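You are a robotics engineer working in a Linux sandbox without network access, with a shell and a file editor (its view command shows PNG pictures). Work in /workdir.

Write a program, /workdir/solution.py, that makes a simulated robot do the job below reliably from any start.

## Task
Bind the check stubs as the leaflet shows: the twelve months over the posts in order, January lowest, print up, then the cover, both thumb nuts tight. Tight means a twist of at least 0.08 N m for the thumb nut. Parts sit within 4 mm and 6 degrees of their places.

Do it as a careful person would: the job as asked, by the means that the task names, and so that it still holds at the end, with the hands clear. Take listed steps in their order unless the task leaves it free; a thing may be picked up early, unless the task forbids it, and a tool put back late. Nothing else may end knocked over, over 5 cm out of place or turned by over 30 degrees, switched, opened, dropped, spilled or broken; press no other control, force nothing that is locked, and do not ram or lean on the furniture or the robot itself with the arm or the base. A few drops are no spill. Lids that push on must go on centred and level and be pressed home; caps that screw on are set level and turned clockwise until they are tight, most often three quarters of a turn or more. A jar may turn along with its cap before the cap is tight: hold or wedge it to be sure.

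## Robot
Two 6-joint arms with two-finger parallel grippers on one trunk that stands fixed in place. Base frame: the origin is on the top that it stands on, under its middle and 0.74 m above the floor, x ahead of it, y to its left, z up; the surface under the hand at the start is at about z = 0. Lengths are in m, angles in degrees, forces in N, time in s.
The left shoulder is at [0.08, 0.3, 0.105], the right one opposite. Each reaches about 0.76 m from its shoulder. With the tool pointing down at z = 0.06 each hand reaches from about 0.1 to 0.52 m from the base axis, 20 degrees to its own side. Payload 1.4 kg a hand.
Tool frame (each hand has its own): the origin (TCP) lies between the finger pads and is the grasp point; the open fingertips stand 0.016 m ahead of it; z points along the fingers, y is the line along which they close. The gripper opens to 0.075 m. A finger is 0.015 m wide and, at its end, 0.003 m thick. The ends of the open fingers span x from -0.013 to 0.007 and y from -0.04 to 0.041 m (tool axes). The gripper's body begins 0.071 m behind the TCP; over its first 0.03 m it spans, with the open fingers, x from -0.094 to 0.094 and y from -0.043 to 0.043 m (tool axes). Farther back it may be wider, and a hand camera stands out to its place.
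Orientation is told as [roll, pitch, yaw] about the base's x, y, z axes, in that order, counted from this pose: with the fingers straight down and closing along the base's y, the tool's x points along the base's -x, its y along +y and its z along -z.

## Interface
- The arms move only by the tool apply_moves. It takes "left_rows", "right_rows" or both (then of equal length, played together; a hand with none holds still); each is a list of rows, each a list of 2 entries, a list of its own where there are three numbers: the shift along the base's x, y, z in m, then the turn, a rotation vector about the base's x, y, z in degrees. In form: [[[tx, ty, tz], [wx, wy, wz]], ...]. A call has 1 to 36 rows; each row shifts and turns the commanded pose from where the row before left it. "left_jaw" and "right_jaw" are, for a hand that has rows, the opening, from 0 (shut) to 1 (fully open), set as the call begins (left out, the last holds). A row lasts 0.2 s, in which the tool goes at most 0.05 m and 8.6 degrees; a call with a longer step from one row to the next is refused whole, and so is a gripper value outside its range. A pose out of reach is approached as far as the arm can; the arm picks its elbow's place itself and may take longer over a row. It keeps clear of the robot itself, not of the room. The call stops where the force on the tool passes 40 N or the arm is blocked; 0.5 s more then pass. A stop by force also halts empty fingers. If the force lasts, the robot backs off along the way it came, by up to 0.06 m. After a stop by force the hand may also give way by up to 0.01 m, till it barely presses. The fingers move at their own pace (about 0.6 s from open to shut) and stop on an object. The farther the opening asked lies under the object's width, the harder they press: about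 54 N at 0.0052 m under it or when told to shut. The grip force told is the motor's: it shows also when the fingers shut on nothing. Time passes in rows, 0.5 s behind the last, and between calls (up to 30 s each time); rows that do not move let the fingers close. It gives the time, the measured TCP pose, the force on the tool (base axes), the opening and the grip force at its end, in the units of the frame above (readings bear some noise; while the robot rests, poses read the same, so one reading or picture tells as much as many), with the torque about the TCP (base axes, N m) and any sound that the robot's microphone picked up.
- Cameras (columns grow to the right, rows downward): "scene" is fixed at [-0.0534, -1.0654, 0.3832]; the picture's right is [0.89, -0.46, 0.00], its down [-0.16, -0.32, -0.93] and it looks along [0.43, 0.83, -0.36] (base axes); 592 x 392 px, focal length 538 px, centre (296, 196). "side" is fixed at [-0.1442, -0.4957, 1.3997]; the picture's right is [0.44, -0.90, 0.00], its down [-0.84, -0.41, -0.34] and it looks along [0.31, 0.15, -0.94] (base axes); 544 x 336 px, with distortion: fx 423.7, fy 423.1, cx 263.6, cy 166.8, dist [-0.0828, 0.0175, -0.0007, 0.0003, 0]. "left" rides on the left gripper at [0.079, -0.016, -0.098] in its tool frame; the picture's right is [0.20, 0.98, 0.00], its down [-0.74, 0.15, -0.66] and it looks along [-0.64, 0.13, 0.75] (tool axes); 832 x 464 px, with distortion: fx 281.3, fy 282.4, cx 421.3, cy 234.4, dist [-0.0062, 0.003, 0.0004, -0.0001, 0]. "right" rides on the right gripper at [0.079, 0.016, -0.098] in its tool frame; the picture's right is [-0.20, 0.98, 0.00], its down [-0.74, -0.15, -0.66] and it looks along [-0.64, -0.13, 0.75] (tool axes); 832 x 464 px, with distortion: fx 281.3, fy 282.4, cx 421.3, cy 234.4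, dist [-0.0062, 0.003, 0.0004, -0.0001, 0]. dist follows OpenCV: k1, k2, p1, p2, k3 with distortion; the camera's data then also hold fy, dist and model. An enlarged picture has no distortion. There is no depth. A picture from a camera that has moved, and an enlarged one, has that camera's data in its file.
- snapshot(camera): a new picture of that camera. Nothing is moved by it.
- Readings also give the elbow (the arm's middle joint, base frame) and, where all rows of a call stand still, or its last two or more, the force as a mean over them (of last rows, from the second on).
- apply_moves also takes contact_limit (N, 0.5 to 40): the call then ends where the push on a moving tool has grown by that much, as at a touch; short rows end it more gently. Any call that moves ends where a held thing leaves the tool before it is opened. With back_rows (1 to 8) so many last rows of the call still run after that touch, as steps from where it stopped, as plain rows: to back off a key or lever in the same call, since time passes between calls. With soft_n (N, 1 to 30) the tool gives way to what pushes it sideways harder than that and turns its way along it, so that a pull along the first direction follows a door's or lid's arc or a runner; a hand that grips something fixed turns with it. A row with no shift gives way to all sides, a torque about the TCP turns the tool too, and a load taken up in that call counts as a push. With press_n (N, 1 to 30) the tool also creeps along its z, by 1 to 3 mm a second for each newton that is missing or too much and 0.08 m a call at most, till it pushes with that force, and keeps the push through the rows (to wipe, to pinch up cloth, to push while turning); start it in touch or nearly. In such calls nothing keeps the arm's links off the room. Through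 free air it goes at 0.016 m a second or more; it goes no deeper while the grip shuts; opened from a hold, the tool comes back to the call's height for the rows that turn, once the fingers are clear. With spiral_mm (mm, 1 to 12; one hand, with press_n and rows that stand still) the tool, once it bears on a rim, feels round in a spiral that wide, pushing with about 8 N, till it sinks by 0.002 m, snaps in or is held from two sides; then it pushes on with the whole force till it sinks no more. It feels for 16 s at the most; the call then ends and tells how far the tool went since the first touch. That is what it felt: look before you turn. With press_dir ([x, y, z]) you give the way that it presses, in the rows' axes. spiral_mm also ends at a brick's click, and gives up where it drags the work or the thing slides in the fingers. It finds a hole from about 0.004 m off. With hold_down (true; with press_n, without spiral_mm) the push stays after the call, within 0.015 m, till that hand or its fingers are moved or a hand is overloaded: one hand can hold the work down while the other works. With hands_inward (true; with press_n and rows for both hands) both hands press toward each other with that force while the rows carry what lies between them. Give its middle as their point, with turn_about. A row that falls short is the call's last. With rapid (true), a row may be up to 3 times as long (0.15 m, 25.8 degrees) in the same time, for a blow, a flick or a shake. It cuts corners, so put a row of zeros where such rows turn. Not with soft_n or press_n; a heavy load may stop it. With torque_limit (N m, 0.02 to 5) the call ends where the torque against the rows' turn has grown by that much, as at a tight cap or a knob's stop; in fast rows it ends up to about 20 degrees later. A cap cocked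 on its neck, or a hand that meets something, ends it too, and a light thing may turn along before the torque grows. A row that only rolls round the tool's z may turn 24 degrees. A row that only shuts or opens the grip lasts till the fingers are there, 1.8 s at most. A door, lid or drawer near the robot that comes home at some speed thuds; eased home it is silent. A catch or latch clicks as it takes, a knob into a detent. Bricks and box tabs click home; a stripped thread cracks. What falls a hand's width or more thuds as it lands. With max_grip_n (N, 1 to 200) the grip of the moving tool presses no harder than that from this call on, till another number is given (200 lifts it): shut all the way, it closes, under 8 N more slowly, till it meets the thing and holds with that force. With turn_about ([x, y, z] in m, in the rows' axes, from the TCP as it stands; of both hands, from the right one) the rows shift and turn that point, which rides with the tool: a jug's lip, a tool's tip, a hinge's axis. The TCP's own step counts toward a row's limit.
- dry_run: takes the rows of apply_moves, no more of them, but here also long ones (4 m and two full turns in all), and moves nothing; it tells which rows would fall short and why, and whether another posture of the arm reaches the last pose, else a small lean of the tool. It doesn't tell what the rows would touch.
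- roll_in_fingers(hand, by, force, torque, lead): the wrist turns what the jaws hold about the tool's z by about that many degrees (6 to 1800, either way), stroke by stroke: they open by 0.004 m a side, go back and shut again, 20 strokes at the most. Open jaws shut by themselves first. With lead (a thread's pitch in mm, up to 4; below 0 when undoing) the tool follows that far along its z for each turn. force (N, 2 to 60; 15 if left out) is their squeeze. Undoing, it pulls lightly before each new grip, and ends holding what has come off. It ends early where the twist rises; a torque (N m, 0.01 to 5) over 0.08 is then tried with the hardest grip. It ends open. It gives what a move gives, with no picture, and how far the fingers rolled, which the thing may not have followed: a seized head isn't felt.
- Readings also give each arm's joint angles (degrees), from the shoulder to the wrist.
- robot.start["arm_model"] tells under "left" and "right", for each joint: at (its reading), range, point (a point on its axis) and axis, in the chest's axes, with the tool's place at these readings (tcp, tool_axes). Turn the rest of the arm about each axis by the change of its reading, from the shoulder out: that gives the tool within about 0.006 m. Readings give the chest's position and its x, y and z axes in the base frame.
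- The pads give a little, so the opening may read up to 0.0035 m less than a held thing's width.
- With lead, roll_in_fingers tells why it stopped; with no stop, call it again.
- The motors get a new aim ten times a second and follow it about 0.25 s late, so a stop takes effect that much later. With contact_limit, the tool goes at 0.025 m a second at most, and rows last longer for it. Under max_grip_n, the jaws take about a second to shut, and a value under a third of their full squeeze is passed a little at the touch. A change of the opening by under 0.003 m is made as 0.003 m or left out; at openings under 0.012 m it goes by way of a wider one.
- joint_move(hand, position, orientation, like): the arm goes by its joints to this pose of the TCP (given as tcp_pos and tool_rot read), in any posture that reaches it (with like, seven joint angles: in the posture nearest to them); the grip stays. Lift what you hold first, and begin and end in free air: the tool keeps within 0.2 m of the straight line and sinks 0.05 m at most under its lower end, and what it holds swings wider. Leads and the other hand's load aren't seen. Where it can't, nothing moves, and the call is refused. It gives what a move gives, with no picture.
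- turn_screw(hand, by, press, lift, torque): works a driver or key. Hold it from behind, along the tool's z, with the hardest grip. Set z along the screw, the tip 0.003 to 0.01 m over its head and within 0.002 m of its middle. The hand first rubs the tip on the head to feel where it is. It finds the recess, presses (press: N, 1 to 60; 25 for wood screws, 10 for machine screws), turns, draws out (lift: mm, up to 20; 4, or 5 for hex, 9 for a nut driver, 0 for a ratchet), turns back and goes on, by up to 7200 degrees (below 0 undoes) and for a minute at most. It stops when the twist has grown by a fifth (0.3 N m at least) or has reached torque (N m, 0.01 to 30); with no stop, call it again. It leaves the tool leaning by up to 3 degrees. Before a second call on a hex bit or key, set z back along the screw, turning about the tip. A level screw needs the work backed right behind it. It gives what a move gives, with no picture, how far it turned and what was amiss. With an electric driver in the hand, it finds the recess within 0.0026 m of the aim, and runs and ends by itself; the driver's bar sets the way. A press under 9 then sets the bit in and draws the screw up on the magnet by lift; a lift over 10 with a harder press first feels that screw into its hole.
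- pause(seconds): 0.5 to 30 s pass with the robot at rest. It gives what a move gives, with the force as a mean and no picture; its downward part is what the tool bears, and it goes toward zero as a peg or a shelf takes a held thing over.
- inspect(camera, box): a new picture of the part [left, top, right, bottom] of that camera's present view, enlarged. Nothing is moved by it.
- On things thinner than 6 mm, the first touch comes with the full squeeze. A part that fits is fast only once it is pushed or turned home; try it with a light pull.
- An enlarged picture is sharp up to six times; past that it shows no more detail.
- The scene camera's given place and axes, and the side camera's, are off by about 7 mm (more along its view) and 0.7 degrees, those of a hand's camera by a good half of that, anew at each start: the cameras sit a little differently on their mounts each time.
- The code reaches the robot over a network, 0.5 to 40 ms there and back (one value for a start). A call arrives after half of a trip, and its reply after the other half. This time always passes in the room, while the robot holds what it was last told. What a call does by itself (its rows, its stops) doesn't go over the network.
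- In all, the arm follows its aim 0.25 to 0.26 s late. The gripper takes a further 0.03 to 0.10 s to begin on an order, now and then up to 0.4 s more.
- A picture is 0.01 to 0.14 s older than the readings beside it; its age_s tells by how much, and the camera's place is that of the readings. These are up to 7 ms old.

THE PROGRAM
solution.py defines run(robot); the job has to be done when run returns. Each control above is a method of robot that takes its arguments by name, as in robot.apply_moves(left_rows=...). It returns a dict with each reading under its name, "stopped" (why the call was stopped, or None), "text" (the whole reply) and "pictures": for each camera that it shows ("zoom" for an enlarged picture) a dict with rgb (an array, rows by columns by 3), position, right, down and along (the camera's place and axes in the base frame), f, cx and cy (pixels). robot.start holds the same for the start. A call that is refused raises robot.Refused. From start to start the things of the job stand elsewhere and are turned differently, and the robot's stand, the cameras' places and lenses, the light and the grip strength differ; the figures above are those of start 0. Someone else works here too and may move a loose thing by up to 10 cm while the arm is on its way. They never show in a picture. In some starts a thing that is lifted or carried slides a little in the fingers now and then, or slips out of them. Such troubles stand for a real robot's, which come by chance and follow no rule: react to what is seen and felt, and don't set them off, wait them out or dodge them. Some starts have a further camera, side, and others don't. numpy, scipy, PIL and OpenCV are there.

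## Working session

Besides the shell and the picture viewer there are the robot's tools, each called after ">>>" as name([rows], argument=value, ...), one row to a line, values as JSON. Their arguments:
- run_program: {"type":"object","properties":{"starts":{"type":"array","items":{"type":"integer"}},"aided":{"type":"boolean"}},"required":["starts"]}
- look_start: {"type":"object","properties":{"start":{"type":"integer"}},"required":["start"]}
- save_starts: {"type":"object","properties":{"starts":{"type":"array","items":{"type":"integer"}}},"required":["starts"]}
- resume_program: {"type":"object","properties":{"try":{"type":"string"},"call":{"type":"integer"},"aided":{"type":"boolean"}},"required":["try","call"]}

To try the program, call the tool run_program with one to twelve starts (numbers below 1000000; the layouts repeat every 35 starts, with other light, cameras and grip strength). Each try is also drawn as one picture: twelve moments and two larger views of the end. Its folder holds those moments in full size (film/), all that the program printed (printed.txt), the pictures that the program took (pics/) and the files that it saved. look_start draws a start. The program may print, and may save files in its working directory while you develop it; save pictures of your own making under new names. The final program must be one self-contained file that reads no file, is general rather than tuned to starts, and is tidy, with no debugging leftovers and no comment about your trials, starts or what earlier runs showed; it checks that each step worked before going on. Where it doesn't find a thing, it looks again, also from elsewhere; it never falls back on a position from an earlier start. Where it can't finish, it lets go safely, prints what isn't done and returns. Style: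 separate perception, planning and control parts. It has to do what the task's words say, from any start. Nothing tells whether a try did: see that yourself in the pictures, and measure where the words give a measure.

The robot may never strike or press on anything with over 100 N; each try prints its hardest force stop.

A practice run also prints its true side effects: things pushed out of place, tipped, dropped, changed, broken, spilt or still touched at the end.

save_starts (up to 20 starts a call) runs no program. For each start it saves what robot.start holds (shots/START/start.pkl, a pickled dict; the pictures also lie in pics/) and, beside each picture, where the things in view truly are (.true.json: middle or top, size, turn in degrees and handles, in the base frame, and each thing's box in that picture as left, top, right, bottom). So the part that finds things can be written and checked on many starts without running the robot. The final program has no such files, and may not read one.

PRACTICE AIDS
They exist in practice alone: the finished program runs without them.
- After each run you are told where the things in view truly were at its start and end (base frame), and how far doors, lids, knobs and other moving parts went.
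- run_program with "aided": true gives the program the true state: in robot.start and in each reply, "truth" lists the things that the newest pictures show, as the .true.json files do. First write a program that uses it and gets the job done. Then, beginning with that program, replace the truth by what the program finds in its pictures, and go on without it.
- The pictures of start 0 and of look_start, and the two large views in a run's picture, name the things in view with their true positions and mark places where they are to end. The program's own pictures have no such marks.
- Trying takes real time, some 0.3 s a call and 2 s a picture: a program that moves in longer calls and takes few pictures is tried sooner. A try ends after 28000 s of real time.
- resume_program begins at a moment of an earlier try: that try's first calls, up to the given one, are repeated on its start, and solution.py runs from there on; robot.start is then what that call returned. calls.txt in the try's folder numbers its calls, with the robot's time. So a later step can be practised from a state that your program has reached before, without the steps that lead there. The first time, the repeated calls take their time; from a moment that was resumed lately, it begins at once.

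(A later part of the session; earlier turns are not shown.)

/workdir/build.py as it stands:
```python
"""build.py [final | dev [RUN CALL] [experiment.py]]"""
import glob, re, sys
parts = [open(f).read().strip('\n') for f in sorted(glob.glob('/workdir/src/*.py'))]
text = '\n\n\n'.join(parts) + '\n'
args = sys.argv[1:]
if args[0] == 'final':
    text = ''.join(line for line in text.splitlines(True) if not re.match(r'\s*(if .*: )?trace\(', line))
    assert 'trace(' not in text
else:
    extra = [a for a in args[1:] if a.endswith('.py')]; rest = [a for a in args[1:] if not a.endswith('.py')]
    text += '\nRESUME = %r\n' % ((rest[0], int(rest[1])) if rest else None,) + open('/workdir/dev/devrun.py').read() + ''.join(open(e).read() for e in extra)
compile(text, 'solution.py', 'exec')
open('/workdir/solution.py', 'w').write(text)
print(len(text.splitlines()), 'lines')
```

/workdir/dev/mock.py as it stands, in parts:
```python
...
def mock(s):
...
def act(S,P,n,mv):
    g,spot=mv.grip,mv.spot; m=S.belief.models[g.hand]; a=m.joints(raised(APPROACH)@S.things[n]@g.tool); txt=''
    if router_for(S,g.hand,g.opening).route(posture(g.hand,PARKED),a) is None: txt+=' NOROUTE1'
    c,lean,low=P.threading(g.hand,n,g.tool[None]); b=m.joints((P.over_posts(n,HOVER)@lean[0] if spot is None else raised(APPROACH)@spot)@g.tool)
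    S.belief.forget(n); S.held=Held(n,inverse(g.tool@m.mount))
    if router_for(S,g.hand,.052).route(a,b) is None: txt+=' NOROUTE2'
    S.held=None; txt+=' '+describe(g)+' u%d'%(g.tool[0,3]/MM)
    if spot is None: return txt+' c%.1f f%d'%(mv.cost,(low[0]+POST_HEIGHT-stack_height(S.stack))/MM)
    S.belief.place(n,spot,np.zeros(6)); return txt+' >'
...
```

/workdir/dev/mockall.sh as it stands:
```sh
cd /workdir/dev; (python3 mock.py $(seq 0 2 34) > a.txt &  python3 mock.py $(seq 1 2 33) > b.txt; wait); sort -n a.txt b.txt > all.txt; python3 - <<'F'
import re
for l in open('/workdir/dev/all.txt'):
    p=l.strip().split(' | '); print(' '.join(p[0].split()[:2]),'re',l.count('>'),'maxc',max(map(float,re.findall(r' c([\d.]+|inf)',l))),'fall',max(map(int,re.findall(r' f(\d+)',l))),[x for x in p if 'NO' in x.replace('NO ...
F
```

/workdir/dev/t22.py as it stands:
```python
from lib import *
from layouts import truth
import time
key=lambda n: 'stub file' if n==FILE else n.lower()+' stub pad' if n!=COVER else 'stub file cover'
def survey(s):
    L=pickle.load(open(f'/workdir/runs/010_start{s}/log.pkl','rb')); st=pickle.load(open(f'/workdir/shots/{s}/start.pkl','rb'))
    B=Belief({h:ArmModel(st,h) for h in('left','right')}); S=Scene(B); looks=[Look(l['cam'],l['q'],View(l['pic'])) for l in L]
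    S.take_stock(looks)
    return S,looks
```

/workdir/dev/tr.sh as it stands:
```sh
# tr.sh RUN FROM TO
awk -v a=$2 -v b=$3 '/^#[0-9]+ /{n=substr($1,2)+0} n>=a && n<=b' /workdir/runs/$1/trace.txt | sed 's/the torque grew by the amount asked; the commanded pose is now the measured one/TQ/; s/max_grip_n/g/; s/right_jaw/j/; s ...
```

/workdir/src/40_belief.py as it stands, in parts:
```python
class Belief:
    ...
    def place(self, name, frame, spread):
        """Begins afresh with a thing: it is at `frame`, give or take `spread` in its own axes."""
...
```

```bash
cd /workdir && bash dev/tr.sh 023_start150 0 172 200 | grep -v "^follow"; head -2 runs/023_start150/trace.txt
```

```text
CHECKPOINT call 148 stack 4 real 233 s
MOVE MAY 4.39 left [ 0. 0. -1.] [ 0. 0. 17.1] 0 [0.13 0.09 0.01] SLID
#149 l apply 1 {'g': 200, 'j': 0.0} d [0. 0. 0.] t 232 [ 303.4 -100.3 183. ] F [-0.7, -0.6, 1.3] T [-0.01, 0.04, 0.05] w 0.0 40.8 
#150 l apply 12 d [-286.1 206.9 -109.4] t 235 [ 17.8 106.4 74.4] F [0.9, -0.5, 0.4] T [-0.02, -0.01, -0.01] w 0.0 40.9 
#151 snapshot left
saw DEC JUL MAY NOV
#152 l apply 5 {'contact_limit': 14.0} d [ 0.1 -1.5 -40.8] t 238 [ 17.1 105.1 33.7] F [0.3, 0.4, 1.1] T [0.02, -0.02, 0.01] w 0.0 40.3 
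#153 l apply 10 {'press_n': 4.0, 'press_dir': [0.0, 0.0, -1.0]} d [0. 0. 0.] t 240 [ 16.6 104.7 30. ] F [-0.3, -1.2, 4.8] T [0.12, -0.07, -0.04] w 0.0 41 
#154 l apply 16 {'press_n': 4.0, 'press_dir': [0.0, 0.0, -1.0]} d [101.7 -24.8 -1.5] t 244 [106.1 84.5 27.8] F [-2.3, 1.0, 5.0] T [0.04, 0.07, 0.02] w 0.0 40.3 
#155 l apply 5 d [ 0.4 0.5 44.8] t 246 [116.6 81.9 62.5] F [0.2, 0.3, -1.2] T [-0.03, 0.0, 0.0] w 0.0 41.1 
#156 l apply 3 d [-10.2 3.1 10.1] t 247 [108.9 84.9 73.9] F [-0.2, 0.1, -0.8] T [0.01, -0.04, 0.02] w 0.0 40.2 
#157 snapshot left
saw DEC JUL MAY NOV
CHECKPOINT call 157 stack 4 real 252 s
MOVE MAY 0.132 left [ 0.42 0. -0.91] [-5.07 0. 9.86] 0.065 False 
#158 l apply 1 {'g': 200, 'j': 0.8666666666666667} d [0. 0. 0.] t 249 [108.7 85. 74.1] F [0.4, 0.3, -0.5] T [0.01, -0.01, -0.01] w 65.0 0 
#159 l apply 15 d [-0.1 5.3 -4. ] t 252 [109. 89.1 71.3] F [0.1, -0.7, -0.7] T [0.05, 0.01, 0.04] w 65.0 0 
#160 snapshot left
saw APR AUG FIL JUL MAY OCT
#161 l apply 4 {'contact_limit': 14.0} d [ -1.6 0.2 -32.5] t 254 [106.5 89.4 39.6] F [1.6, -1.5, 1.2] T [0.05, 0.04, -0.01] w 65.0 0 
#162 snapshot left
saw APR FIL MAY OCT
#163 l apply 1 d [ 0. 0.2 -2.4] t 255 [106.4 90. 36.7] F [0.3, 0.8, 0.1] T [0.01, -0.03, -0.01] w 65.0 0.1 
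#164 l apply 3 {'contact_limit': 14.0} d [ -0. -0.5 -12.6] t 256 [106.6 89.4 24.9] F [1.1, -0.5, 1.4] T [0.0, -0.01, 0.01] w 65.0 0 
#165 l apply 1 {'g': 20.0, 'j': 0.0} d [0. 0. 0.] t 258 [106.9 89.8 23.9] F [0.5, -0.7, -0.2] T [0.0, 0.01, 0.02] w 51.2 15.8 
#166 l apply 5 d [ 0.5 0.5 47. ] t 260 [106.8 92. 67.7] F [-1.0, 0.1, -1.9] T [-0.02, -0.04, 0.05] w 51.2 16.1 
#167 snapshot left
held 0.932 138 [-1.14 0.26 1.11 0.36 0.06 0.3 ]
saw APR AUG FIL JUL OCT
#168 l apply 10 d [ 137.7 -193.1 126. ] t 263 [ 244. -103.3 196.7] F [-3.2, 5.0, -5.1] T [-0.01, -0.11, -0.02] w 51.2 15.8 
#169 snapshot left
held 0.932 138 [ 0.44 0.14 -0.25 -0.11 -0.1 -0.08]
saw APR AUG COV FIL JUL
#170 l apply 6 d [61. 3.7 -8.3] t 264 [306. -99.3 188.3] F [-2.8, 4.7, -3.4] T [-0.01, -0.01, 0.01] w 51.2 15.8 
#171 snapshot left
held 0.905 134 [-0.31 -0.1 0.2 -0.03 0.1 0.03]
saw APR COV FIL JUL
#172 l apply 2 d [-1.3 -1.2 -5. ] t 265 [ 304.8 -100.3 182.5] F [-1.2, 2.4, -2.1] T [0.02, -0.01, 0.0] w 51.2 16.6 
CHECKPOINT call 148 stack 4 real 233 s
MOVE MAY 4.39 left [ 0.  0. -1.] [ 0.   0.  17.1] 0 [0.13 0.09 0.01] SLID
```

```bash
cd /workdir && python3 - <<'E'
s=open('dev/mock.py').read()
s=s.replace("""    c,lean,low=P.threading""","""    if mv.slid: S.belief.place(n,spot,np.zeros(6)); return txt+' SLID>'
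    c,lean,low=P.threading""",1)
open('dev/mock.py','w').write(s)
s=open('dev/mockall.sh').read()
s=s.replace("or 'EARLY' in x], p[-2:])","or 'EARLY' in x or 'SLID' in x])")
open('dev/mockall.sh','w').write(s)
E
bash dev/mockall.sh | cut -c1-200
```

```text
0 6s re 1 maxc 3.7 fall 62 []
1 7s re 2 maxc 2.5 fall 55 ['1 7s EARLY COV r-1 a-15 u-10 >']
2 7s re 1 maxc 1.9 fall 74 []
3 8s re 2 maxc 1.1 fall 62 []
4 7s re 1 maxc 2.4 fall 55 ['COV SLID> l+1 a-30 u-5 c0.2 f2']
5 6s re 0 maxc 2.4 fall 62 []
6 6s re 0 maxc 1.9 fall 62 []
7 7s re 1 maxc 0.7 fall 55 []
8 9s re 3 maxc 2.1 fall 55 ['8 9s EARLY COV r+1 a-20 u37 >']
9 8s re 2 maxc 3.2 fall 60 []
10 9s re 2 maxc 1.3 fall 55 ['MAY SLID> l+1 a-25 u-5 c0.1 f30']
11 6s re 1 maxc 2.9 fall 60 ['11 6s EARLY COV l+1 a-5 u26 >']
12 6s re 0 maxc 2.1 fall 55 []
13 6s re 0 maxc 1.4 fall 60 []
14 8s re 2 maxc 0.9 fall 55 []
15 11s re 6 maxc 2.4 fall 55 []
16 6s re 0 maxc 2.8 fall 55 []
17 8s re 2 maxc 1.8 fall 55 ['17 8s EARLY OCT l+1 a20 u32 >', 'EARLY FIR l l-10 >']
18 8s re 2 maxc 0.9 fall 55 []
19 10s re 3 maxc 3.2 fall 74 ['COV SLID> l+1 a-35 u-6 c0.4 f2']
20 9s re 2 maxc 1.4 fall 62 []
21 6s re 0 maxc 2.7 fall 62 []
22 6s re 0 maxc 2.8 fall 62 []
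23 6s re 0 maxc 1.8 fall 55 []
24 6s re 0 maxc 3.4 fall 80 []
25 8s re 1 maxc 2.2 fall 60 []
26 9s re 2 maxc 0.9 fall 60 []
27 6s re 0 maxc 3.7 fall 55 []
28 8s re 1 maxc 0.7 fall 55 []
29 8s re 2 maxc 3.7 fall 60 []
30 7s re 1 maxc 0.9 fall 55 []
31 7s re 1 maxc 1.0 fall 62 []
32 7s re 1 maxc 1.9 fall 74 []
33 8s re 2 maxc 1.9 fall 74 []
34 10s re 3 maxc 1.9 fall 74 []
```

```bash
cd /workdir && python3 build.py dev
```

```text
2885 lines
```

>>> run_program(starts=[185,179,194,177,182,184,193,199,201,207,209,190], aided=true)

```text
start 185: the program ran to its end; ended at 1119 s after 765 calls; force stops 0; side effects: none; picture: runs/024_start185/film.png
truly, at the start (base frame, m): stub file middle [0.31, -0.096, 0.081], turned -90.0 degrees; january stub pad middle [0.338, -0.379, 0.011], turned -88.0 degrees; february stub pad middle [0.209, -0.221, 0.011], turned -2.0 degrees; march stub pad middle [0.434, -0.244, 0.011], turned -90.0 degrees; april stub pad middle [0.342, 0.051, 0.011], turned -86.0 degrees; may stub pad middle [0.032, 0.119, 0.005], turned -126.0 degrees; june stub pad middle [0.441, 0.087, 0.011], turned 175.0 degrees; july stub pad middle [0.174, -0.385, 0.01], turned 168.0 degrees; august stub pad middle [0.433, -0.38, 0.011], turned -90.0 degrees; september stub pad middle [0.339, -0.243, 0.011], turned -86.0 degrees; october stub pad middle [0.225, 0.035, 0.011], turned -22.0 degrees; november stub pad middle [0.438, 0.186, 0.011], turned -88.0 degrees; december stub pad middle [0.343, 0.187, 0.011], turned -93.0 degrees; stub file cover middle [0.417, -0.078, 0.01], turned -70.0 degrees; thumb nut middle [0.199, -0.049, 0.013], turned 159.0 degrees; thumb nut middle [0.234, -0.152, 0.013], turned 151.0 degrees
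truly, at the end (base frame, m): stub file middle [0.31, -0.095, 0.081], turned -91.0 degrees; january stub pad middle [0.31, -0.095, 0.023], turned -91.0 degrees; february stub pad middle [0.311, -0.095, 0.033], turned -91.0 degrees; march stub pad middle [0.311, -0.096, 0.043], turned -91.0 degrees; april stub pad middle [0.311, -0.095, 0.053], turned -91.0 degrees; may stub pad middle [0.31, -0.095, 0.063], turned -91.0 degrees; june stub pad middle [0.31, -0.095, 0.072], turned -90.0 degrees; july stub pad middle [0.31, -0.095, 0.082], turned -91.0 degrees; august stub pad middle [0.31, -0.096, 0.092], turned -91.0 degrees; september stub pad middle [0.31, -0.096, 0.102], turned -91.0 degrees; october stub pad middle [0.31, -0.094, 0.112], turned -91.0 degrees; november stub pad middle [0.31, -0.095, 0.122], turned -91.0 degrees; december stub pad middle [0.309, -0.095, 0.132], turned -91.0 degrees; stub file cover middle [0.309, -0.094, 0.141], turned -91.0 degrees; thumb nut middle [0.325, -0.06, 0.154], turned -91.0 degrees; thumb nut middle [0.324, -0.13, 0.154], turned 90.0 degrees
call 34 SETBACK SECOND NUT is not where it was
calls 765 real 2432 s stack 13

start 179: the program ran to its end; ended at 1152 s after 803 calls; force stops 0; side effects: none; picture: runs/024_start179/film.png
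truly, at the start (base frame, m): stub file middle [0.32, -0.095, 0.081], turned -90.0 degrees; january stub pad middle [0.35, -0.378, 0.011], turned -88.0 degrees; february stub pad middle [0.19, -0.226, 0.009], turned 100.0 degrees; march stub pad middle [0.445, -0.242, 0.011], turned -90.0 degrees; april stub pad middle [0.35, 0.052, 0.011], turned -86.0 degrees; may stub pad middle [0.24, 0.214, 0.011], turned -35.0 degrees; june stub pad middle [0.456, 0.073, 0.011], turned -11.0 degrees; july stub pad middle [0.176, -0.367, 0.009], turned 64.0 degrees; august stub pad middle [0.445, -0.378, 0.011], turned -90.0 degrees; september stub pad middle [0.35, -0.242, 0.011], turned -86.0 degrees; october stub pad middle [0.255, 0.052, 0.011], turned -92.0 degrees; november stub pad middle [0.468, 0.169, 0.011], turned -160.0 degrees; december stub pad middle [0.35, 0.188, 0.011], turned -93.0 degrees; stub file cover middle [0.441, -0.125, 0.01], turned -24.0 degrees; thumb nut middle [0.196, -0.017, 0.009], turned -139.0 degrees; thumb nut middle [0.207, -0.103, 0.013], turned 116.0 degrees
truly, at the end (base frame, m): stub file middle [0.321, -0.095, 0.081], turned -90.0 degrees; january stub pad middle [0.32, -0.095, 0.023], turned -90.0 degrees; february stub pad middle [0.321, -0.095, 0.033], turned -90.0 degrees; march stub pad middle [0.321, -0.095, 0.043], turned -90.0 degrees; april stub pad middle [0.321, -0.095, 0.053], turned -90.0 degrees; may stub pad middle [0.321, -0.094, 0.063], turned -90.0 degrees; june stub pad middle [0.321, -0.095, 0.072], turned -90.0 degrees; july stub pad middle [0.321, -0.095, 0.082], turned -90.0 degrees; august stub pad middle [0.321, -0.095, 0.092], turned -90.0 degrees; september stub pad middle [0.321, -0.096, 0.102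], turned -90.0 degrees; october stub pad middle [0.321, -0.096, 0.112], turned -90.0 degrees; november stub pad middle [0.32, -0.096, 0.122], turned -90.0 degrees; december stub pad middle [0.321, -0.095, 0.132], turned -90.0 degrees; stub file cover middle [0.321, -0.094, 0.141], turned -90.0 degrees; thumb nut middle [0.335, -0.06, 0.154], turned 152.0 degrees; thumb nut middle [0.335, -0.13, 0.154], turned -148.0 degrees
call 132 SETBACK cannot see how APRIL lies in the fingers
call 236 SETBACK the hand was stopped on its way down
call 311 SETBACK SEPTEMBER is not in the fingers
calls 803 real 2844 s stack 13

start 194: the program ran to its end; ended at 1157 s after 854 calls; force stops 0; side effects: none; picture: runs/024_start194/film.png
truly, at the start (base frame, m): stub file middle [0.32, -0.145, 0.081], turned -90.0 degrees; january stub pad middle [0.35, -0.428, 0.011], turned -88.0 degrees; february stub pad middle [0.255, -0.292, 0.011], turned -93.0 degrees; march stub pad middle [0.445, -0.292, 0.011], turned -90.0 degrees; april stub pad middle [0.35, 0.002, 0.011], turned -86.0 degrees; may stub pad middle [0.262, 0.057, 0.011], turned -90.0 degrees; june stub pad middle [0.469, 0.045, 0.011], turned -1.0 degrees; july stub pad middle [0.173, -0.406, 0.009], turned 159.0 degrees; august stub pad middle [0.445, -0.428, 0.011], turned -90.0 degrees; september stub pad middle [0.35, -0.292, 0.011], turned -86.0 degrees; october stub pad middle [0.099, 0.031, 0.005], turned 96.0 degrees; november stub pad middle [0.456, 0.145, 0.011], turned 98.0 degrees; december stub pad middle [0.35, 0.138, 0.011], turned -93.0 degrees; stub file cover middle [0.436, -0.135, 0.01], turned -7.0 degrees; thumb nut middle [0.147, -0.276, 0.007], turned -1.0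 degrees; thumb nut middle [0.283, -0.053, 0.013], turned 92.0 degrees
truly, at the end (base frame, m): stub file middle [0.32, -0.145, 0.081], turned -90.0 degrees; january stub pad middle [0.32, -0.144, 0.023], turned -90.0 degrees; february stub pad middle [0.321, -0.144, 0.033], turned -90.0 degrees; march stub pad middle [0.32, -0.146, 0.043], turned -90.0 degrees; april stub pad middle [0.32, -0.146, 0.053], turned -90.0 degrees; may stub pad middle [0.321, -0.146, 0.063], turned -90.0 degrees; june stub pad middle [0.321, -0.146, 0.072], turned -90.0 degrees; july stub pad middle [0.321, -0.146, 0.082], turned -90.0 degrees; august stub pad middle [0.32, -0.146, 0.092], turned -90.0 degrees; september stub pad middle [0.321, -0.145, 0.102], turned -90.0 degrees; october stub pad middle [0.32, -0.145, 0.112], turned -90.0 degrees; november stub pad middle [0.32, -0.144, 0.122], turned -90.0 degrees; december stub pad middle [0.32, -0.145, 0.132], turned -90.0 degrees; stub file cover middle [0.32, -0.144, 0.141], turned -90.0 degrees; thumb nut middle [0.334, -0.18, 0.154], turned 93.0 degrees; thumb nut middle [0.335, -0.11, 0.154], turned 152.0 degrees
calls 854 real 2874 s stack 13

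start 177: the program ran to its end; ended at 1148 s after 811 calls; force stops 0; side effects: none; picture: runs/024_start177/film.png
truly, at the start (base frame, m): stub file middle [0.32, -0.145, 0.081], turned -90.0 degrees; january stub pad middle [0.35, -0.428, 0.011], turned -88.0 degrees; february stub pad middle [0.255, -0.292, 0.011], turned -93.0 degrees; march stub pad middle [0.445, -0.292, 0.011], turned -90.0 degrees; april stub pad middle [0.35, 0.002, 0.011], turned -86.0 degrees; may stub pad middle [0.229, 0.168, 0.011], turned -83.0 degrees; june stub pad middle [0.484, -0.046, 0.011], turned -1.0 degrees; july stub pad middle [0.201, -0.424, 0.011], turned 6.0 degrees; august stub pad middle [0.445, -0.428, 0.011], turned -90.0 degrees; september stub pad middle [0.35, -0.292, 0.011], turned -86.0 degrees; october stub pad middle [0.255, 0.002, 0.011], turned -92.0 degrees; november stub pad middle [0.452, 0.127, 0.011], turned 160.0 degrees; december stub pad middle [0.35, 0.138, 0.011], turned -93.0 degrees; stub file cover middle [0.445, -0.145, 0.01], turned -92.0 degrees; thumb nut middle [0.195, -0.064, 0.007], turned -49.0 degrees; thumb nut middle [0.235, -0.098, 0.013], turned -152.0 degrees
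truly, at the end (base frame, m): stub file middle [0.321, -0.145, 0.081], turned -90.0 degrees; january stub pad middle [0.321, -0.145, 0.023], turned -90.0 degrees; february stub pad middle [0.321, -0.145, 0.033], turned -90.0 degrees; march stub pad middle [0.321, -0.146, 0.043], turned -90.0 degrees; april stub pad middle [0.321, -0.146, 0.053], turned -90.0 degrees; may stub pad middle [0.321, -0.145, 0.063], turned -90.0 degrees; june stub pad middle [0.321, -0.145, 0.072], turned -90.0 degrees; july stub pad middle [0.322, -0.145, 0.082], turned -91.0 degrees; august stub pad middle [0.321, -0.146, 0.092], turned -90.0 degrees; september stub pad middle [0.322, -0.145, 0.102], turned -90.0 degrees; october stub pad middle [0.322, -0.145, 0.112], turned -90.0 degrees; november stub pad middle [0.322, -0.146, 0.122], turned -90.0 degrees; december stub pad middle [0.321, -0.145, 0.132], turned -90.0 degrees; stub file cover middle [0.322, -0.145, 0.141], turned -90.0 degrees; thumb nut middle [0.335, -0.181, 0.154], turned 32.0 degrees; thumb nut middle [0.335, -0.111, 0.154], turned -58.0 degrees
call 44 SETBACK the file is not where it was
call 57 SETBACK JANUARY has moved
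calls 811 real 2457 s stack 13

start 182: the program ran to its end; ended at 1056 s after 729 calls; force stops 0; side effects: none; picture: runs/024_start182/film.png
truly, at the start (base frame, m): stub file middle [0.32, -0.095, 0.081], turned -90.0 degrees; january stub pad middle [0.35, -0.378, 0.011], turned -88.0 degrees; february stub pad middle [0.255, -0.242, 0.011], turned -93.0 degrees; march stub pad middle [0.445, -0.242, 0.011], turned -90.0 degrees; april stub pad middle [0.35, 0.052, 0.011], turned -86.0 degrees; may stub pad middle [0.222, 0.222, 0.011], turned 30.0 degrees; june stub pad middle [0.5, 0.009, 0.01], turned 87.0 degrees; july stub pad middle [0.19, -0.369, 0.01], turned 49.0 degrees; august stub pad middle [0.445, -0.378, 0.011], turned -90.0 degrees; september stub pad middle [0.35, -0.242, 0.011], turned -86.0 degrees; october stub pad middle [0.204, 0.118, 0.011], turned 2.0 degrees; november stub pad middle [0.445, 0.188, 0.011], turned -88.0 degrees; december stub pad middle [0.35, 0.188, 0.011], turned -93.0 degrees; stub file cover middle [0.464, -0.116, 0.01], turned -79.0 degrees; thumb nut middle [0.242, -0.023, 0.013], turned 153.0 degrees; thumb nut middle [0.152, -0.218, 0.007], turned 82.0 degrees
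truly, at the end (base frame, m): stub file middle [0.32, -0.095, 0.081], turned -90.0 degrees; january stub pad middle [0.32, -0.094, 0.023], turned -90.0 degrees; february stub pad middle [0.32, -0.095, 0.033], turned -91.0 degrees; march stub pad middle [0.32, -0.095, 0.043], turned -91.0 degrees; april stub pad middle [0.32, -0.095, 0.053], turned -90.0 degrees; may stub pad middle [0.32, -0.094, 0.063], turned -90.0 degrees; june stub pad middle [0.32, -0.095, 0.072], turned -90.0 degrees; july stub pad middle [0.32, -0.095, 0.082], turned -90.0 degrees; august stub pad middle [0.319, -0.094, 0.092], turned -90.0 degrees; september stub pad middle [0.321, -0.094, 0.102], turned -90.0 degrees; october stub pad middle [0.321, -0.095, 0.112], turned -90.0 degrees; november stub pad middle [0.321, -0.095, 0.122], turned -91.0 degrees; december stub pad middle [0.32, -0.094, 0.132], turned -90.0 degrees; stub file cover middle [0.32, -0.094, 0.141], turned -90.0 degrees; thumb nut middle [0.334, -0.06, 0.154], turned 153.0 degrees; thumb nut middle [0.334, -0.13, 0.154], turned -163.0 degrees
calls 729 real 2383 s stack 13

start 184: the program ran to its end; ended at 1106 s after 788 calls; force stops 0; side effects: none; picture: runs/024_start184/film.png
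truly, at the start (base frame, m): stub file middle [0.32, -0.045, 0.081], turned -90.0 degrees; january stub pad middle [0.35, -0.328, 0.011], turned -88.0 degrees; february stub pad middle [0.122, -0.129, 0.005], turned -111.0 degrees; march stub pad middle [0.445, -0.192, 0.011], turned -90.0 degrees; april stub pad middle [0.35, 0.102, 0.011], turned -86.0 degrees; may stub pad middle [0.194, 0.257, 0.01], turned 6.0 degrees; june stub pad middle [0.436, 0.1, 0.011], turned 96.0 degrees; july stub pad middle [0.194, -0.339, 0.01], turned -78.0 degrees; august stub pad middle [0.445, -0.328, 0.011], turned -90.0 degrees; september stub pad middle [0.35, -0.192, 0.011], turned -86.0 degrees; october stub pad middle [0.255, 0.102, 0.011], turned -92.0 degrees; november stub pad middle [0.445, 0.238, 0.011], turned -88.0 degrees; december stub pad middle [0.35, 0.203, 0.011], turned 1.0 degrees; stub file cover middle [0.41, -0.048, 0.01], turned -88.0 degrees; thumb nut middle [0.237, -0.045, 0.013], turned 41.0 degrees; thumb nut middle [0.236, -0.231, 0.013], turned 93.0 degrees
truly, at the end (base frame, m): stub file middle [0.321, -0.045, 0.081], turned -90.0 degrees; january stub pad middle [0.321, -0.044, 0.023], turned -90.0 degrees; february stub pad middle [0.321, -0.044, 0.033], turned -90.0 degrees; march stub pad middle [0.321, -0.046, 0.043], turned -91.0 degrees; april stub pad middle [0.321, -0.044, 0.053], turned -90.0 degrees; may stub pad middle [0.321, -0.045, 0.063], turned -90.0 degrees; june stub pad middle [0.32, -0.045, 0.072], turned -90.0 degrees; july stub pad middle [0.321, -0.046, 0.082], turned -91.0 degrees; august stub pad middle [0.321, -0.045, 0.092], turned -90.0 degrees; september stub pad middle [0.321, -0.045, 0.102], turned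 -90.0 degrees; october stub pad middle [0.321, -0.045, 0.112], turned -90.0 degrees; november stub pad middle [0.321, -0.045, 0.122], turned -91.0 degrees; december stub pad middle [0.321, -0.044, 0.132], turned -90.0 degrees; stub file cover middle [0.321, -0.046, 0.141], turned -90.0 degrees; thumb nut middle [0.335, -0.01, 0.154], turned 31.0 degrees; thumb nut middle [0.334, -0.08, 0.154], turned -161.0 degrees
calls 788 real 2566 s stack 13

start 193: the program ran to its end; ended at 1188 s after 907 calls; force stops 0; side effects: none; picture: runs/024_start193/film.png
truly, at the start (base frame, m): stub file middle [0.32, -0.045, 0.081], turned -90.0 degrees; january stub pad middle [0.35, -0.328, 0.011], turned -88.0 degrees; february stub pad middle [0.12, -0.115, 0.005], turned 178.0 degrees; march stub pad middle [0.445, -0.192, 0.011], turned -90.0 degrees; april stub pad middle [0.35, 0.102, 0.011], turned -86.0 degrees; may stub pad middle [0.189, 0.24, 0.01], turned 173.0 degrees; june stub pad middle [0.447, 0.118, 0.011], turned 3.0 degrees; july stub pad middle [0.217, -0.326, 0.011], turned 136.0 degrees; august stub pad middle [0.445, -0.328, 0.011], turned -90.0 degrees; september stub pad middle [0.35, -0.192, 0.011], turned -86.0 degrees; october stub pad middle [0.255, 0.102, 0.011], turned -92.0 degrees; november stub pad middle [0.436, 0.236, 0.011], turned 74.0 degrees; december stub pad middle [0.35, 0.238, 0.011], turned -93.0 degrees; stub file cover middle [0.445, -0.045, 0.01], turned -92.0 degrees; thumb nut middle [0.256, -0.02, 0.013], turned 173.0 degrees; thumb nut middle [0.264, -0.182, 0.013], turned -131.0 degrees
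truly, at the end (base frame, m): stub file middle [0.321, -0.046, 0.081], turned -90.0 degrees; january stub pad middle [0.32, -0.045, 0.023], turned -89.0 degrees; february stub pad middle [0.32, -0.047, 0.033], turned -90.0 degrees; march stub pad middle [0.321, -0.047, 0.043], turned -90.0 degrees; april stub pad middle [0.32, -0.045, 0.053], turned -90.0 degrees; may stub pad middle [0.321, -0.045, 0.063], turned -90.0 degrees; june stub pad middle [0.321, -0.045, 0.072], turned -90.0 degrees; july stub pad middle [0.321, -0.045, 0.082], turned -90.0 degrees; august stub pad middle [0.321, -0.045, 0.092], turned -90.0 degrees; september stub pad middle [0.321, -0.045, 0.102], turned -90.0 degrees; october stub pad middle [0.321, -0.046, 0.112], turned -90.0 degrees; november stub pad middle [0.321, -0.046, 0.122], turned -90.0 degrees; december stub pad middle [0.321, -0.045, 0.132], turned -90.0 degrees; stub file cover middle [0.321, -0.046, 0.141], turned -90.0 degrees; thumb nut middle [0.335, -0.011, 0.154], turned -179.0 degrees; thumb nut middle [0.335, -0.081, 0.154], turned -43.0 degrees
calls 907 real 2801 s stack 13

start 199: the program ran to its end; ended at 1148 s after 815 calls; force stops 0; side effects: none; picture: runs/024_start199/film.png
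truly, at the start (base frame, m): stub file middle [0.32, -0.245, 0.081], turned -90.0 degrees; january stub pad middle [0.35, -0.528, 0.011], turned -88.0 degrees; february stub pad middle [0.163, -0.417, 0.009], turned 159.0 degrees; march stub pad middle [0.445, -0.392, 0.011], turned -90.0 degrees; april stub pad middle [0.35, -0.098, 0.011], turned -86.0 degrees; may stub pad middle [0.103, 0.049, 0.005], turned 72.0 degrees; june stub pad middle [0.445, -0.098, 0.011], turned -88.0 degrees; july stub pad middle [0.234, -0.548, 0.011], turned -15.0 degrees; august stub pad middle [0.445, -0.528, 0.011], turned -90.0 degrees; september stub pad middle [0.35, -0.392, 0.011], turned -86.0 degrees; october stub pad middle [0.219, -0.086, 0.011], turned 31.0 degrees; november stub pad middle [0.47, 0.02, 0.011], turned 149.0 degrees; december stub pad middle [0.35, 0.038, 0.011], turned -93.0 degrees; stub file cover middle [0.438, -0.216, 0.01], turned 30.0 degrees; thumb nut middle [0.217, -0.322, 0.013], turned 47.0 degrees; thumb nut middle [0.282, -0.345, 0.013], turned 61.0 degrees
truly, at the end (base frame, m): stub file middle [0.32, -0.245, 0.081], turned -90.0 degrees; january stub pad middle [0.32, -0.246, 0.023], turned -91.0 degrees; february stub pad middle [0.32, -0.245, 0.033], turned -90.0 degrees; march stub pad middle [0.321, -0.245, 0.043], turned -90.0 degrees; april stub pad middle [0.32, -0.245, 0.053], turned -90.0 degrees; may stub pad middle [0.321, -0.246, 0.063], turned -90.0 degrees; june stub pad middle [0.321, -0.245, 0.072], turned -90.0 degrees; july stub pad middle [0.321, -0.246, 0.082], turned -90.0 degrees; august stub pad middle [0.32, -0.245, 0.092], turned -90.0 degrees; september stub pad middle [0.32, -0.245, 0.102], turned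 -90.0 degrees; october stub pad middle [0.321, -0.246, 0.112], turned -90.0 degrees; november stub pad middle [0.321, -0.246, 0.122], turned -90.0 degrees; december stub pad middle [0.32, -0.245, 0.132], turned -89.0 degrees; stub file cover middle [0.32, -0.245, 0.141], turned -90.0 degrees; thumb nut middle [0.334, -0.28, 0.154], turned 152.0 degrees; thumb nut middle [0.335, -0.21, 0.154], turned 61.0 degrees
call 44 SETBACK JANUARY cannot be brought over the posts as it is held
call 182 SETBACK MAY cannot be brought over the posts as it is held
call 184 SETBACK MAY is not in the fingers
call 215 SETBACK JUNE is not where it was
call 255 SETBACK JULY is not in the fingers
call 399 SETBACK NOVEMBER is not in the fingers
calls 815 real 2484 s stack 13

start 201: the program ran to its end; ended at 1142 s after 802 calls; force stops 0; side effects: none; picture: runs/024_start201/film.png
truly, at the start (base frame, m): stub file middle [0.32, -0.045, 0.081], turned -90.0 degrees; january stub pad middle [0.35, -0.328, 0.011], turned -88.0 degrees; february stub pad middle [0.179, -0.169, 0.009], turned -12.0 degrees; march stub pad middle [0.445, -0.192, 0.011], turned -90.0 degrees; april stub pad middle [0.35, 0.102, 0.011], turned -86.0 degrees; may stub pad middle [0.255, 0.238, 0.011], turned -92.0 degrees; june stub pad middle [0.497, 0.092, 0.011], turned 127.0 degrees; july stub pad middle [0.202, -0.343, 0.011], turned 57.0 degrees; august stub pad middle [0.445, -0.328, 0.011], turned -90.0 degrees; september stub pad middle [0.35, -0.192, 0.011], turned -86.0 degrees; october stub pad middle [0.214, 0.099, 0.011], turned 67.0 degrees; november stub pad middle [0.445, 0.238, 0.011], turned -88.0 degrees; december stub pad middle [0.35, 0.238, 0.011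], turned -93.0 degrees; stub file cover middle [0.445, -0.045, 0.01], turned -92.0 degrees; thumb nut middle [0.241, -0.102, 0.013], turned 47.0 degrees; thumb nut middle [0.255, -0.252, 0.013], turned -20.0 degrees
truly, at the end (base frame, m): stub file middle [0.32, -0.046, 0.081], turned -90.0 degrees; january stub pad middle [0.32, -0.045, 0.023], turned -90.0 degrees; february stub pad middle [0.32, -0.046, 0.033], turned -90.0 degrees; march stub pad middle [0.32, -0.045, 0.043], turned -90.0 degrees; april stub pad middle [0.32, -0.046, 0.053], turned -91.0 degrees; may stub pad middle [0.321, -0.045, 0.063], turned -90.0 degrees; june stub pad middle [0.32, -0.045, 0.072], turned -90.0 degrees; july stub pad middle [0.32, -0.046, 0.082], turned -90.0 degrees; august stub pad middle [0.321, -0.046, 0.092], turned -90.0 degrees; september stub pad middle [0.32, -0.046, 0.102], turned -90.0 degrees; october stub pad middle [0.321, -0.045, 0.112], turned -90.0 degrees; november stub pad middle [0.32, -0.045, 0.122], turned -90.0 degrees; december stub pad middle [0.32, -0.046, 0.132], turned -90.0 degrees; stub file cover middle [0.32, -0.046, 0.141], turned -90.0 degrees; thumb nut middle [0.334, -0.011, 0.154], turned 138.0 degrees; thumb nut middle [0.334, -0.081, 0.154], turned 75.0 degrees
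calls 802 real 2346 s stack 13

start 207: the program ran to its end; ended at 673 s after 549 calls; force stops 0; side effects: sf cover is still touched; sf january does not stay where it was left; sf september does not stay where it was left; sf august does not stay where it was left; sf february does not stay where it was left; sf july does not stay where it was left; picture: runs/024_start207/film.png
truly, at the start (base frame, m): stub file middle [0.32, -0.145, 0.081], turned -90.0 degrees; january stub pad middle [0.35, -0.428, 0.011], turned -88.0 degrees; february stub pad middle [0.255, -0.292, 0.011], turned -93.0 degrees; march stub pad middle [0.445, -0.292, 0.011], turned -90.0 degrees; april stub pad middle [0.35, 0.002, 0.011], turned -86.0 degrees; may stub pad middle [0.255, 0.138, 0.011], turned -92.0 degrees; june stub pad middle [0.493, 0.018, 0.011], turned 35.0 degrees; july stub pad middle [0.242, -0.391, 0.011], turned 0.0 degrees; august stub pad middle [0.445, -0.428, 0.011], turned -90.0 degrees; september stub pad middle [0.35, -0.292, 0.011], turned -86.0 degrees; october stub pad middle [0.136, 0.117, 0.005], turned -170.0 degrees; november stub pad middle [0.445, 0.138, 0.011], turned -88.0 degrees; december stub pad middle [0.35, 0.138, 0.011], turned -93.0 degrees; stub file cover middle [0.445, -0.145, 0.01], turned -92.0 degrees; thumb nut middle [0.136, -0.233, 0.007], turned 92.0 degrees; thumb nut middle [0.254, -0.08, 0.013], turned -68.0 degrees
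truly, at the end (base frame, m): stub file middle [0.329, -0.142, 0.083], turned -89.0 degrees; january stub pad middle [0.326, -0.143, 0.025], turned -89.0 degrees; february stub pad middle [0.326, -0.142, 0.035], turned -89.0 degrees; march stub pad middle [0.327, -0.143, 0.045], turned -89.0 degrees; april stub pad middle [0.327, -0.143, 0.055], turned -89.0 degrees; may stub pad middle [0.329, -0.143, 0.065], turned -89.0 degrees; june stub pad middle [0.328, -0.143, 0.075], turned -89.0 degrees; july stub pad middle [0.329, -0.142, 0.084], turned -89.0 degrees; august stub pad middle [0.33, -0.142, 0.094], turned -89.0 degrees; september stub pad middle [0.331, -0.141, 0.105], turned -90.0 degrees; october stub pad middle [0.332, -0.142, 0.116], turned -89.0 degrees; november stub pad middle [0.332, -0.142, 0.127], turned -90.0 degrees; december stub pad middle [0.333, -0.142, 0.138], turned -89.0 degrees; stub file cover middle [0.333, -0.143, 0.148], turned -87.0 degrees; thumb nut middle [0.136, -0.233, 0.007], turned 92.0 degrees; thumb nut middle [0.255, -0.079, 0.013], turned -68.0 degrees
call 45 SETBACK the file is not where it was
call 90 SETBACK FEBRUARY is not where it was
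call 140 SETBACK FEBRUARY did not go over the posts
call 512 SETBACK the hand was stopped on its way down
call 518 SETBACK the hand was stopped on its way down
call 524 SETBACK the hand was stopped on its way down
call 534 SETBACK the hand was stopped on its way down
call 536 SETBACK the arm was stopped on its way
call 538 SETBACK the arm was stopped on its way
call 540 SETBACK the arm was stopped on its way
call 542 SETBACK the arm was stopped on its way
call 544 SETBACK the arm was stopped on its way
call 546 SETBACK the arm was stopped on its way
GAVE UP the arm was stopped on its way ['FIRST NUT', 'SECOND NUT']
calls 549 real 1052 s stack 13

start 209: the program ran to its end; ended at 1112 s after 789 calls; force stops 0; side effects: none; picture: runs/024_start209/film.png
truly, at the start (base frame, m): stub file middle [0.32, -0.145, 0.081], turned -90.0 degrees; january stub pad middle [0.35, -0.428, 0.011], turned -88.0 degrees; february stub pad middle [0.179, -0.275, 0.008], turned 97.0 degrees; march stub pad middle [0.445, -0.292, 0.011], turned -90.0 degrees; april stub pad middle [0.35, 0.002, 0.011], turned -86.0 degrees; may stub pad middle [0.255, 0.138, 0.011], turned -92.0 degrees; june stub pad middle [0.465, 0.016, 0.011], turned 89.0 degrees; july stub pad middle [0.255, -0.428, 0.011], turned -93.0 degrees; august stub pad middle [0.426, -0.413, 0.011], turned -91.0 degrees; september stub pad middle [0.35, -0.292, 0.011], turned -86.0 degrees; october stub pad middle [0.101, 0.128, 0.005], turned 70.0 degrees; november stub pad middle [0.468, 0.163, 0.011], turned 144.0 degrees; december stub pad middle [0.35, 0.138, 0.011], turned -93.0 degrees; stub file cover middle [0.452, -0.156, 0.01], turned -106.0 degrees; thumb nut middle [0.242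, -0.338, 0.013], turned 179.0 degrees; thumb nut middle [0.251, -0.276, 0.013], turned -127.0 degrees
truly, at the end (base frame, m): stub file middle [0.321, -0.145, 0.081], turned -90.0 degrees; january stub pad middle [0.321, -0.145, 0.023], turned -90.0 degrees; february stub pad middle [0.321, -0.145, 0.033], turned -90.0 degrees; march stub pad middle [0.321, -0.145, 0.043], turned -90.0 degrees; april stub pad middle [0.321, -0.145, 0.053], turned -91.0 degrees; may stub pad middle [0.321, -0.145, 0.063], turned -91.0 degrees; june stub pad middle [0.322, -0.146, 0.072], turned -90.0 degrees; july stub pad middle [0.321, -0.145, 0.082], turned -91.0 degrees; august stub pad middle [0.322, -0.145, 0.092], turned -90.0 degrees; september stub pad middle [0.321, -0.146, 0.102], turned -91.0 degrees; october stub pad middle [0.321, -0.146, 0.112], turned -90.0 degrees; november stub pad middle [0.321, -0.146, 0.122], turned -90.0 degrees; december stub pad middle [0.321, -0.146, 0.132], turned -90.0 degrees; stub file cover middle [0.321, -0.146, 0.141], turned -91.0 degrees; thumb nut middle [0.334, -0.18, 0.154], turned -61.0 degrees; thumb nut middle [0.335, -0.11, 0.154], turned -43.0 degrees
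call 61 SETBACK the hand was stopped on its way down
calls 789 real 2547 s stack 13

start 190: the program ran to its end; ended at 1179 s after 813 calls; force stops 0; side effects: none; picture: runs/024_start190/film.png
truly, at the start (base frame, m): stub file middle [0.283, 0.18, 0.081], turned 176.0 degrees; january stub pad middle [0.3, -0.078, 0.011], turned -88.0 degrees; february stub pad middle [0.183, 0.065, 0.011], turned -134.0 degrees; march stub pad middle [0.395, 0.058, 0.011], turned -90.0 degrees; april stub pad middle [0.3, 0.352, 0.011], turned -86.0 degrees; may stub pad middle [0.045, 0.444, 0.005], turned -159.0 degrees; june stub pad middle [0.441, 0.343, 0.011], turned -50.0 degrees; july stub pad middle [0.177, -0.057, 0.011], turned -165.0 degrees; august stub pad middle [0.395, -0.078, 0.011], turned -90.0 degrees; september stub pad middle [0.3, 0.058, 0.011], turned -86.0 degrees; october stub pad middle [0.206, 0.424, 0.011], turned -101.0 degrees; november stub pad middle [0.395, 0.488, 0.011], turned -88.0 degrees; december stub pad middle [0.287, 0.514, 0.011], turned 91.0 degrees; stub file cover middle [0.395, 0.205, 0.01], turned -92.0 degrees; thumb nut middle [0.22, 0.289, 0.013], turned -165.0 degrees; thumb nut middle [0.091, 0.062, 0.007], turned -178.0 degrees
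truly, at the end (base frame, m): stub file middle [0.284, 0.18, 0.081], turned 176.0 degrees; january stub pad middle [0.283, 0.18, 0.023], turned 176.0 degrees; february stub pad middle [0.284, 0.18, 0.033], turned 176.0 degrees; march stub pad middle [0.283, 0.18, 0.043], turned 176.0 degrees; april stub pad middle [0.284, 0.18, 0.053], turned 176.0 degrees; may stub pad middle [0.283, 0.18, 0.063], turned 176.0 degrees; june stub pad middle [0.284, 0.18, 0.072], turned 176.0 degrees; july stub pad middle [0.283, 0.18, 0.082], turned 176.0 degrees; august stub pad middle [0.283, 0.179, 0.092], turned 176.0 degrees; september stub pad middle [0.284, 0.18, 0.102], turned 176.0 degrees; october stub pad middle [0.283, 0.18, 0.112], turned 176.0 degrees; november stub pad middle [0.284, 0.179, 0.122], turned 176.0 degrees; december stub pad middle [0.284, 0.18, 0.132], turned 177.0 degrees; stub file cover middle [0.284, 0.179, 0.141], turned 176.0 degrees; thumb nut middle [0.318, 0.163, 0.154], turned -78.0 degrees; thumb nut middle [0.248, 0.168, 0.154], turned -137.0 degrees
call 275 SETBACK AUGUST has moved
calls 813 real 2327 s stack 13
```

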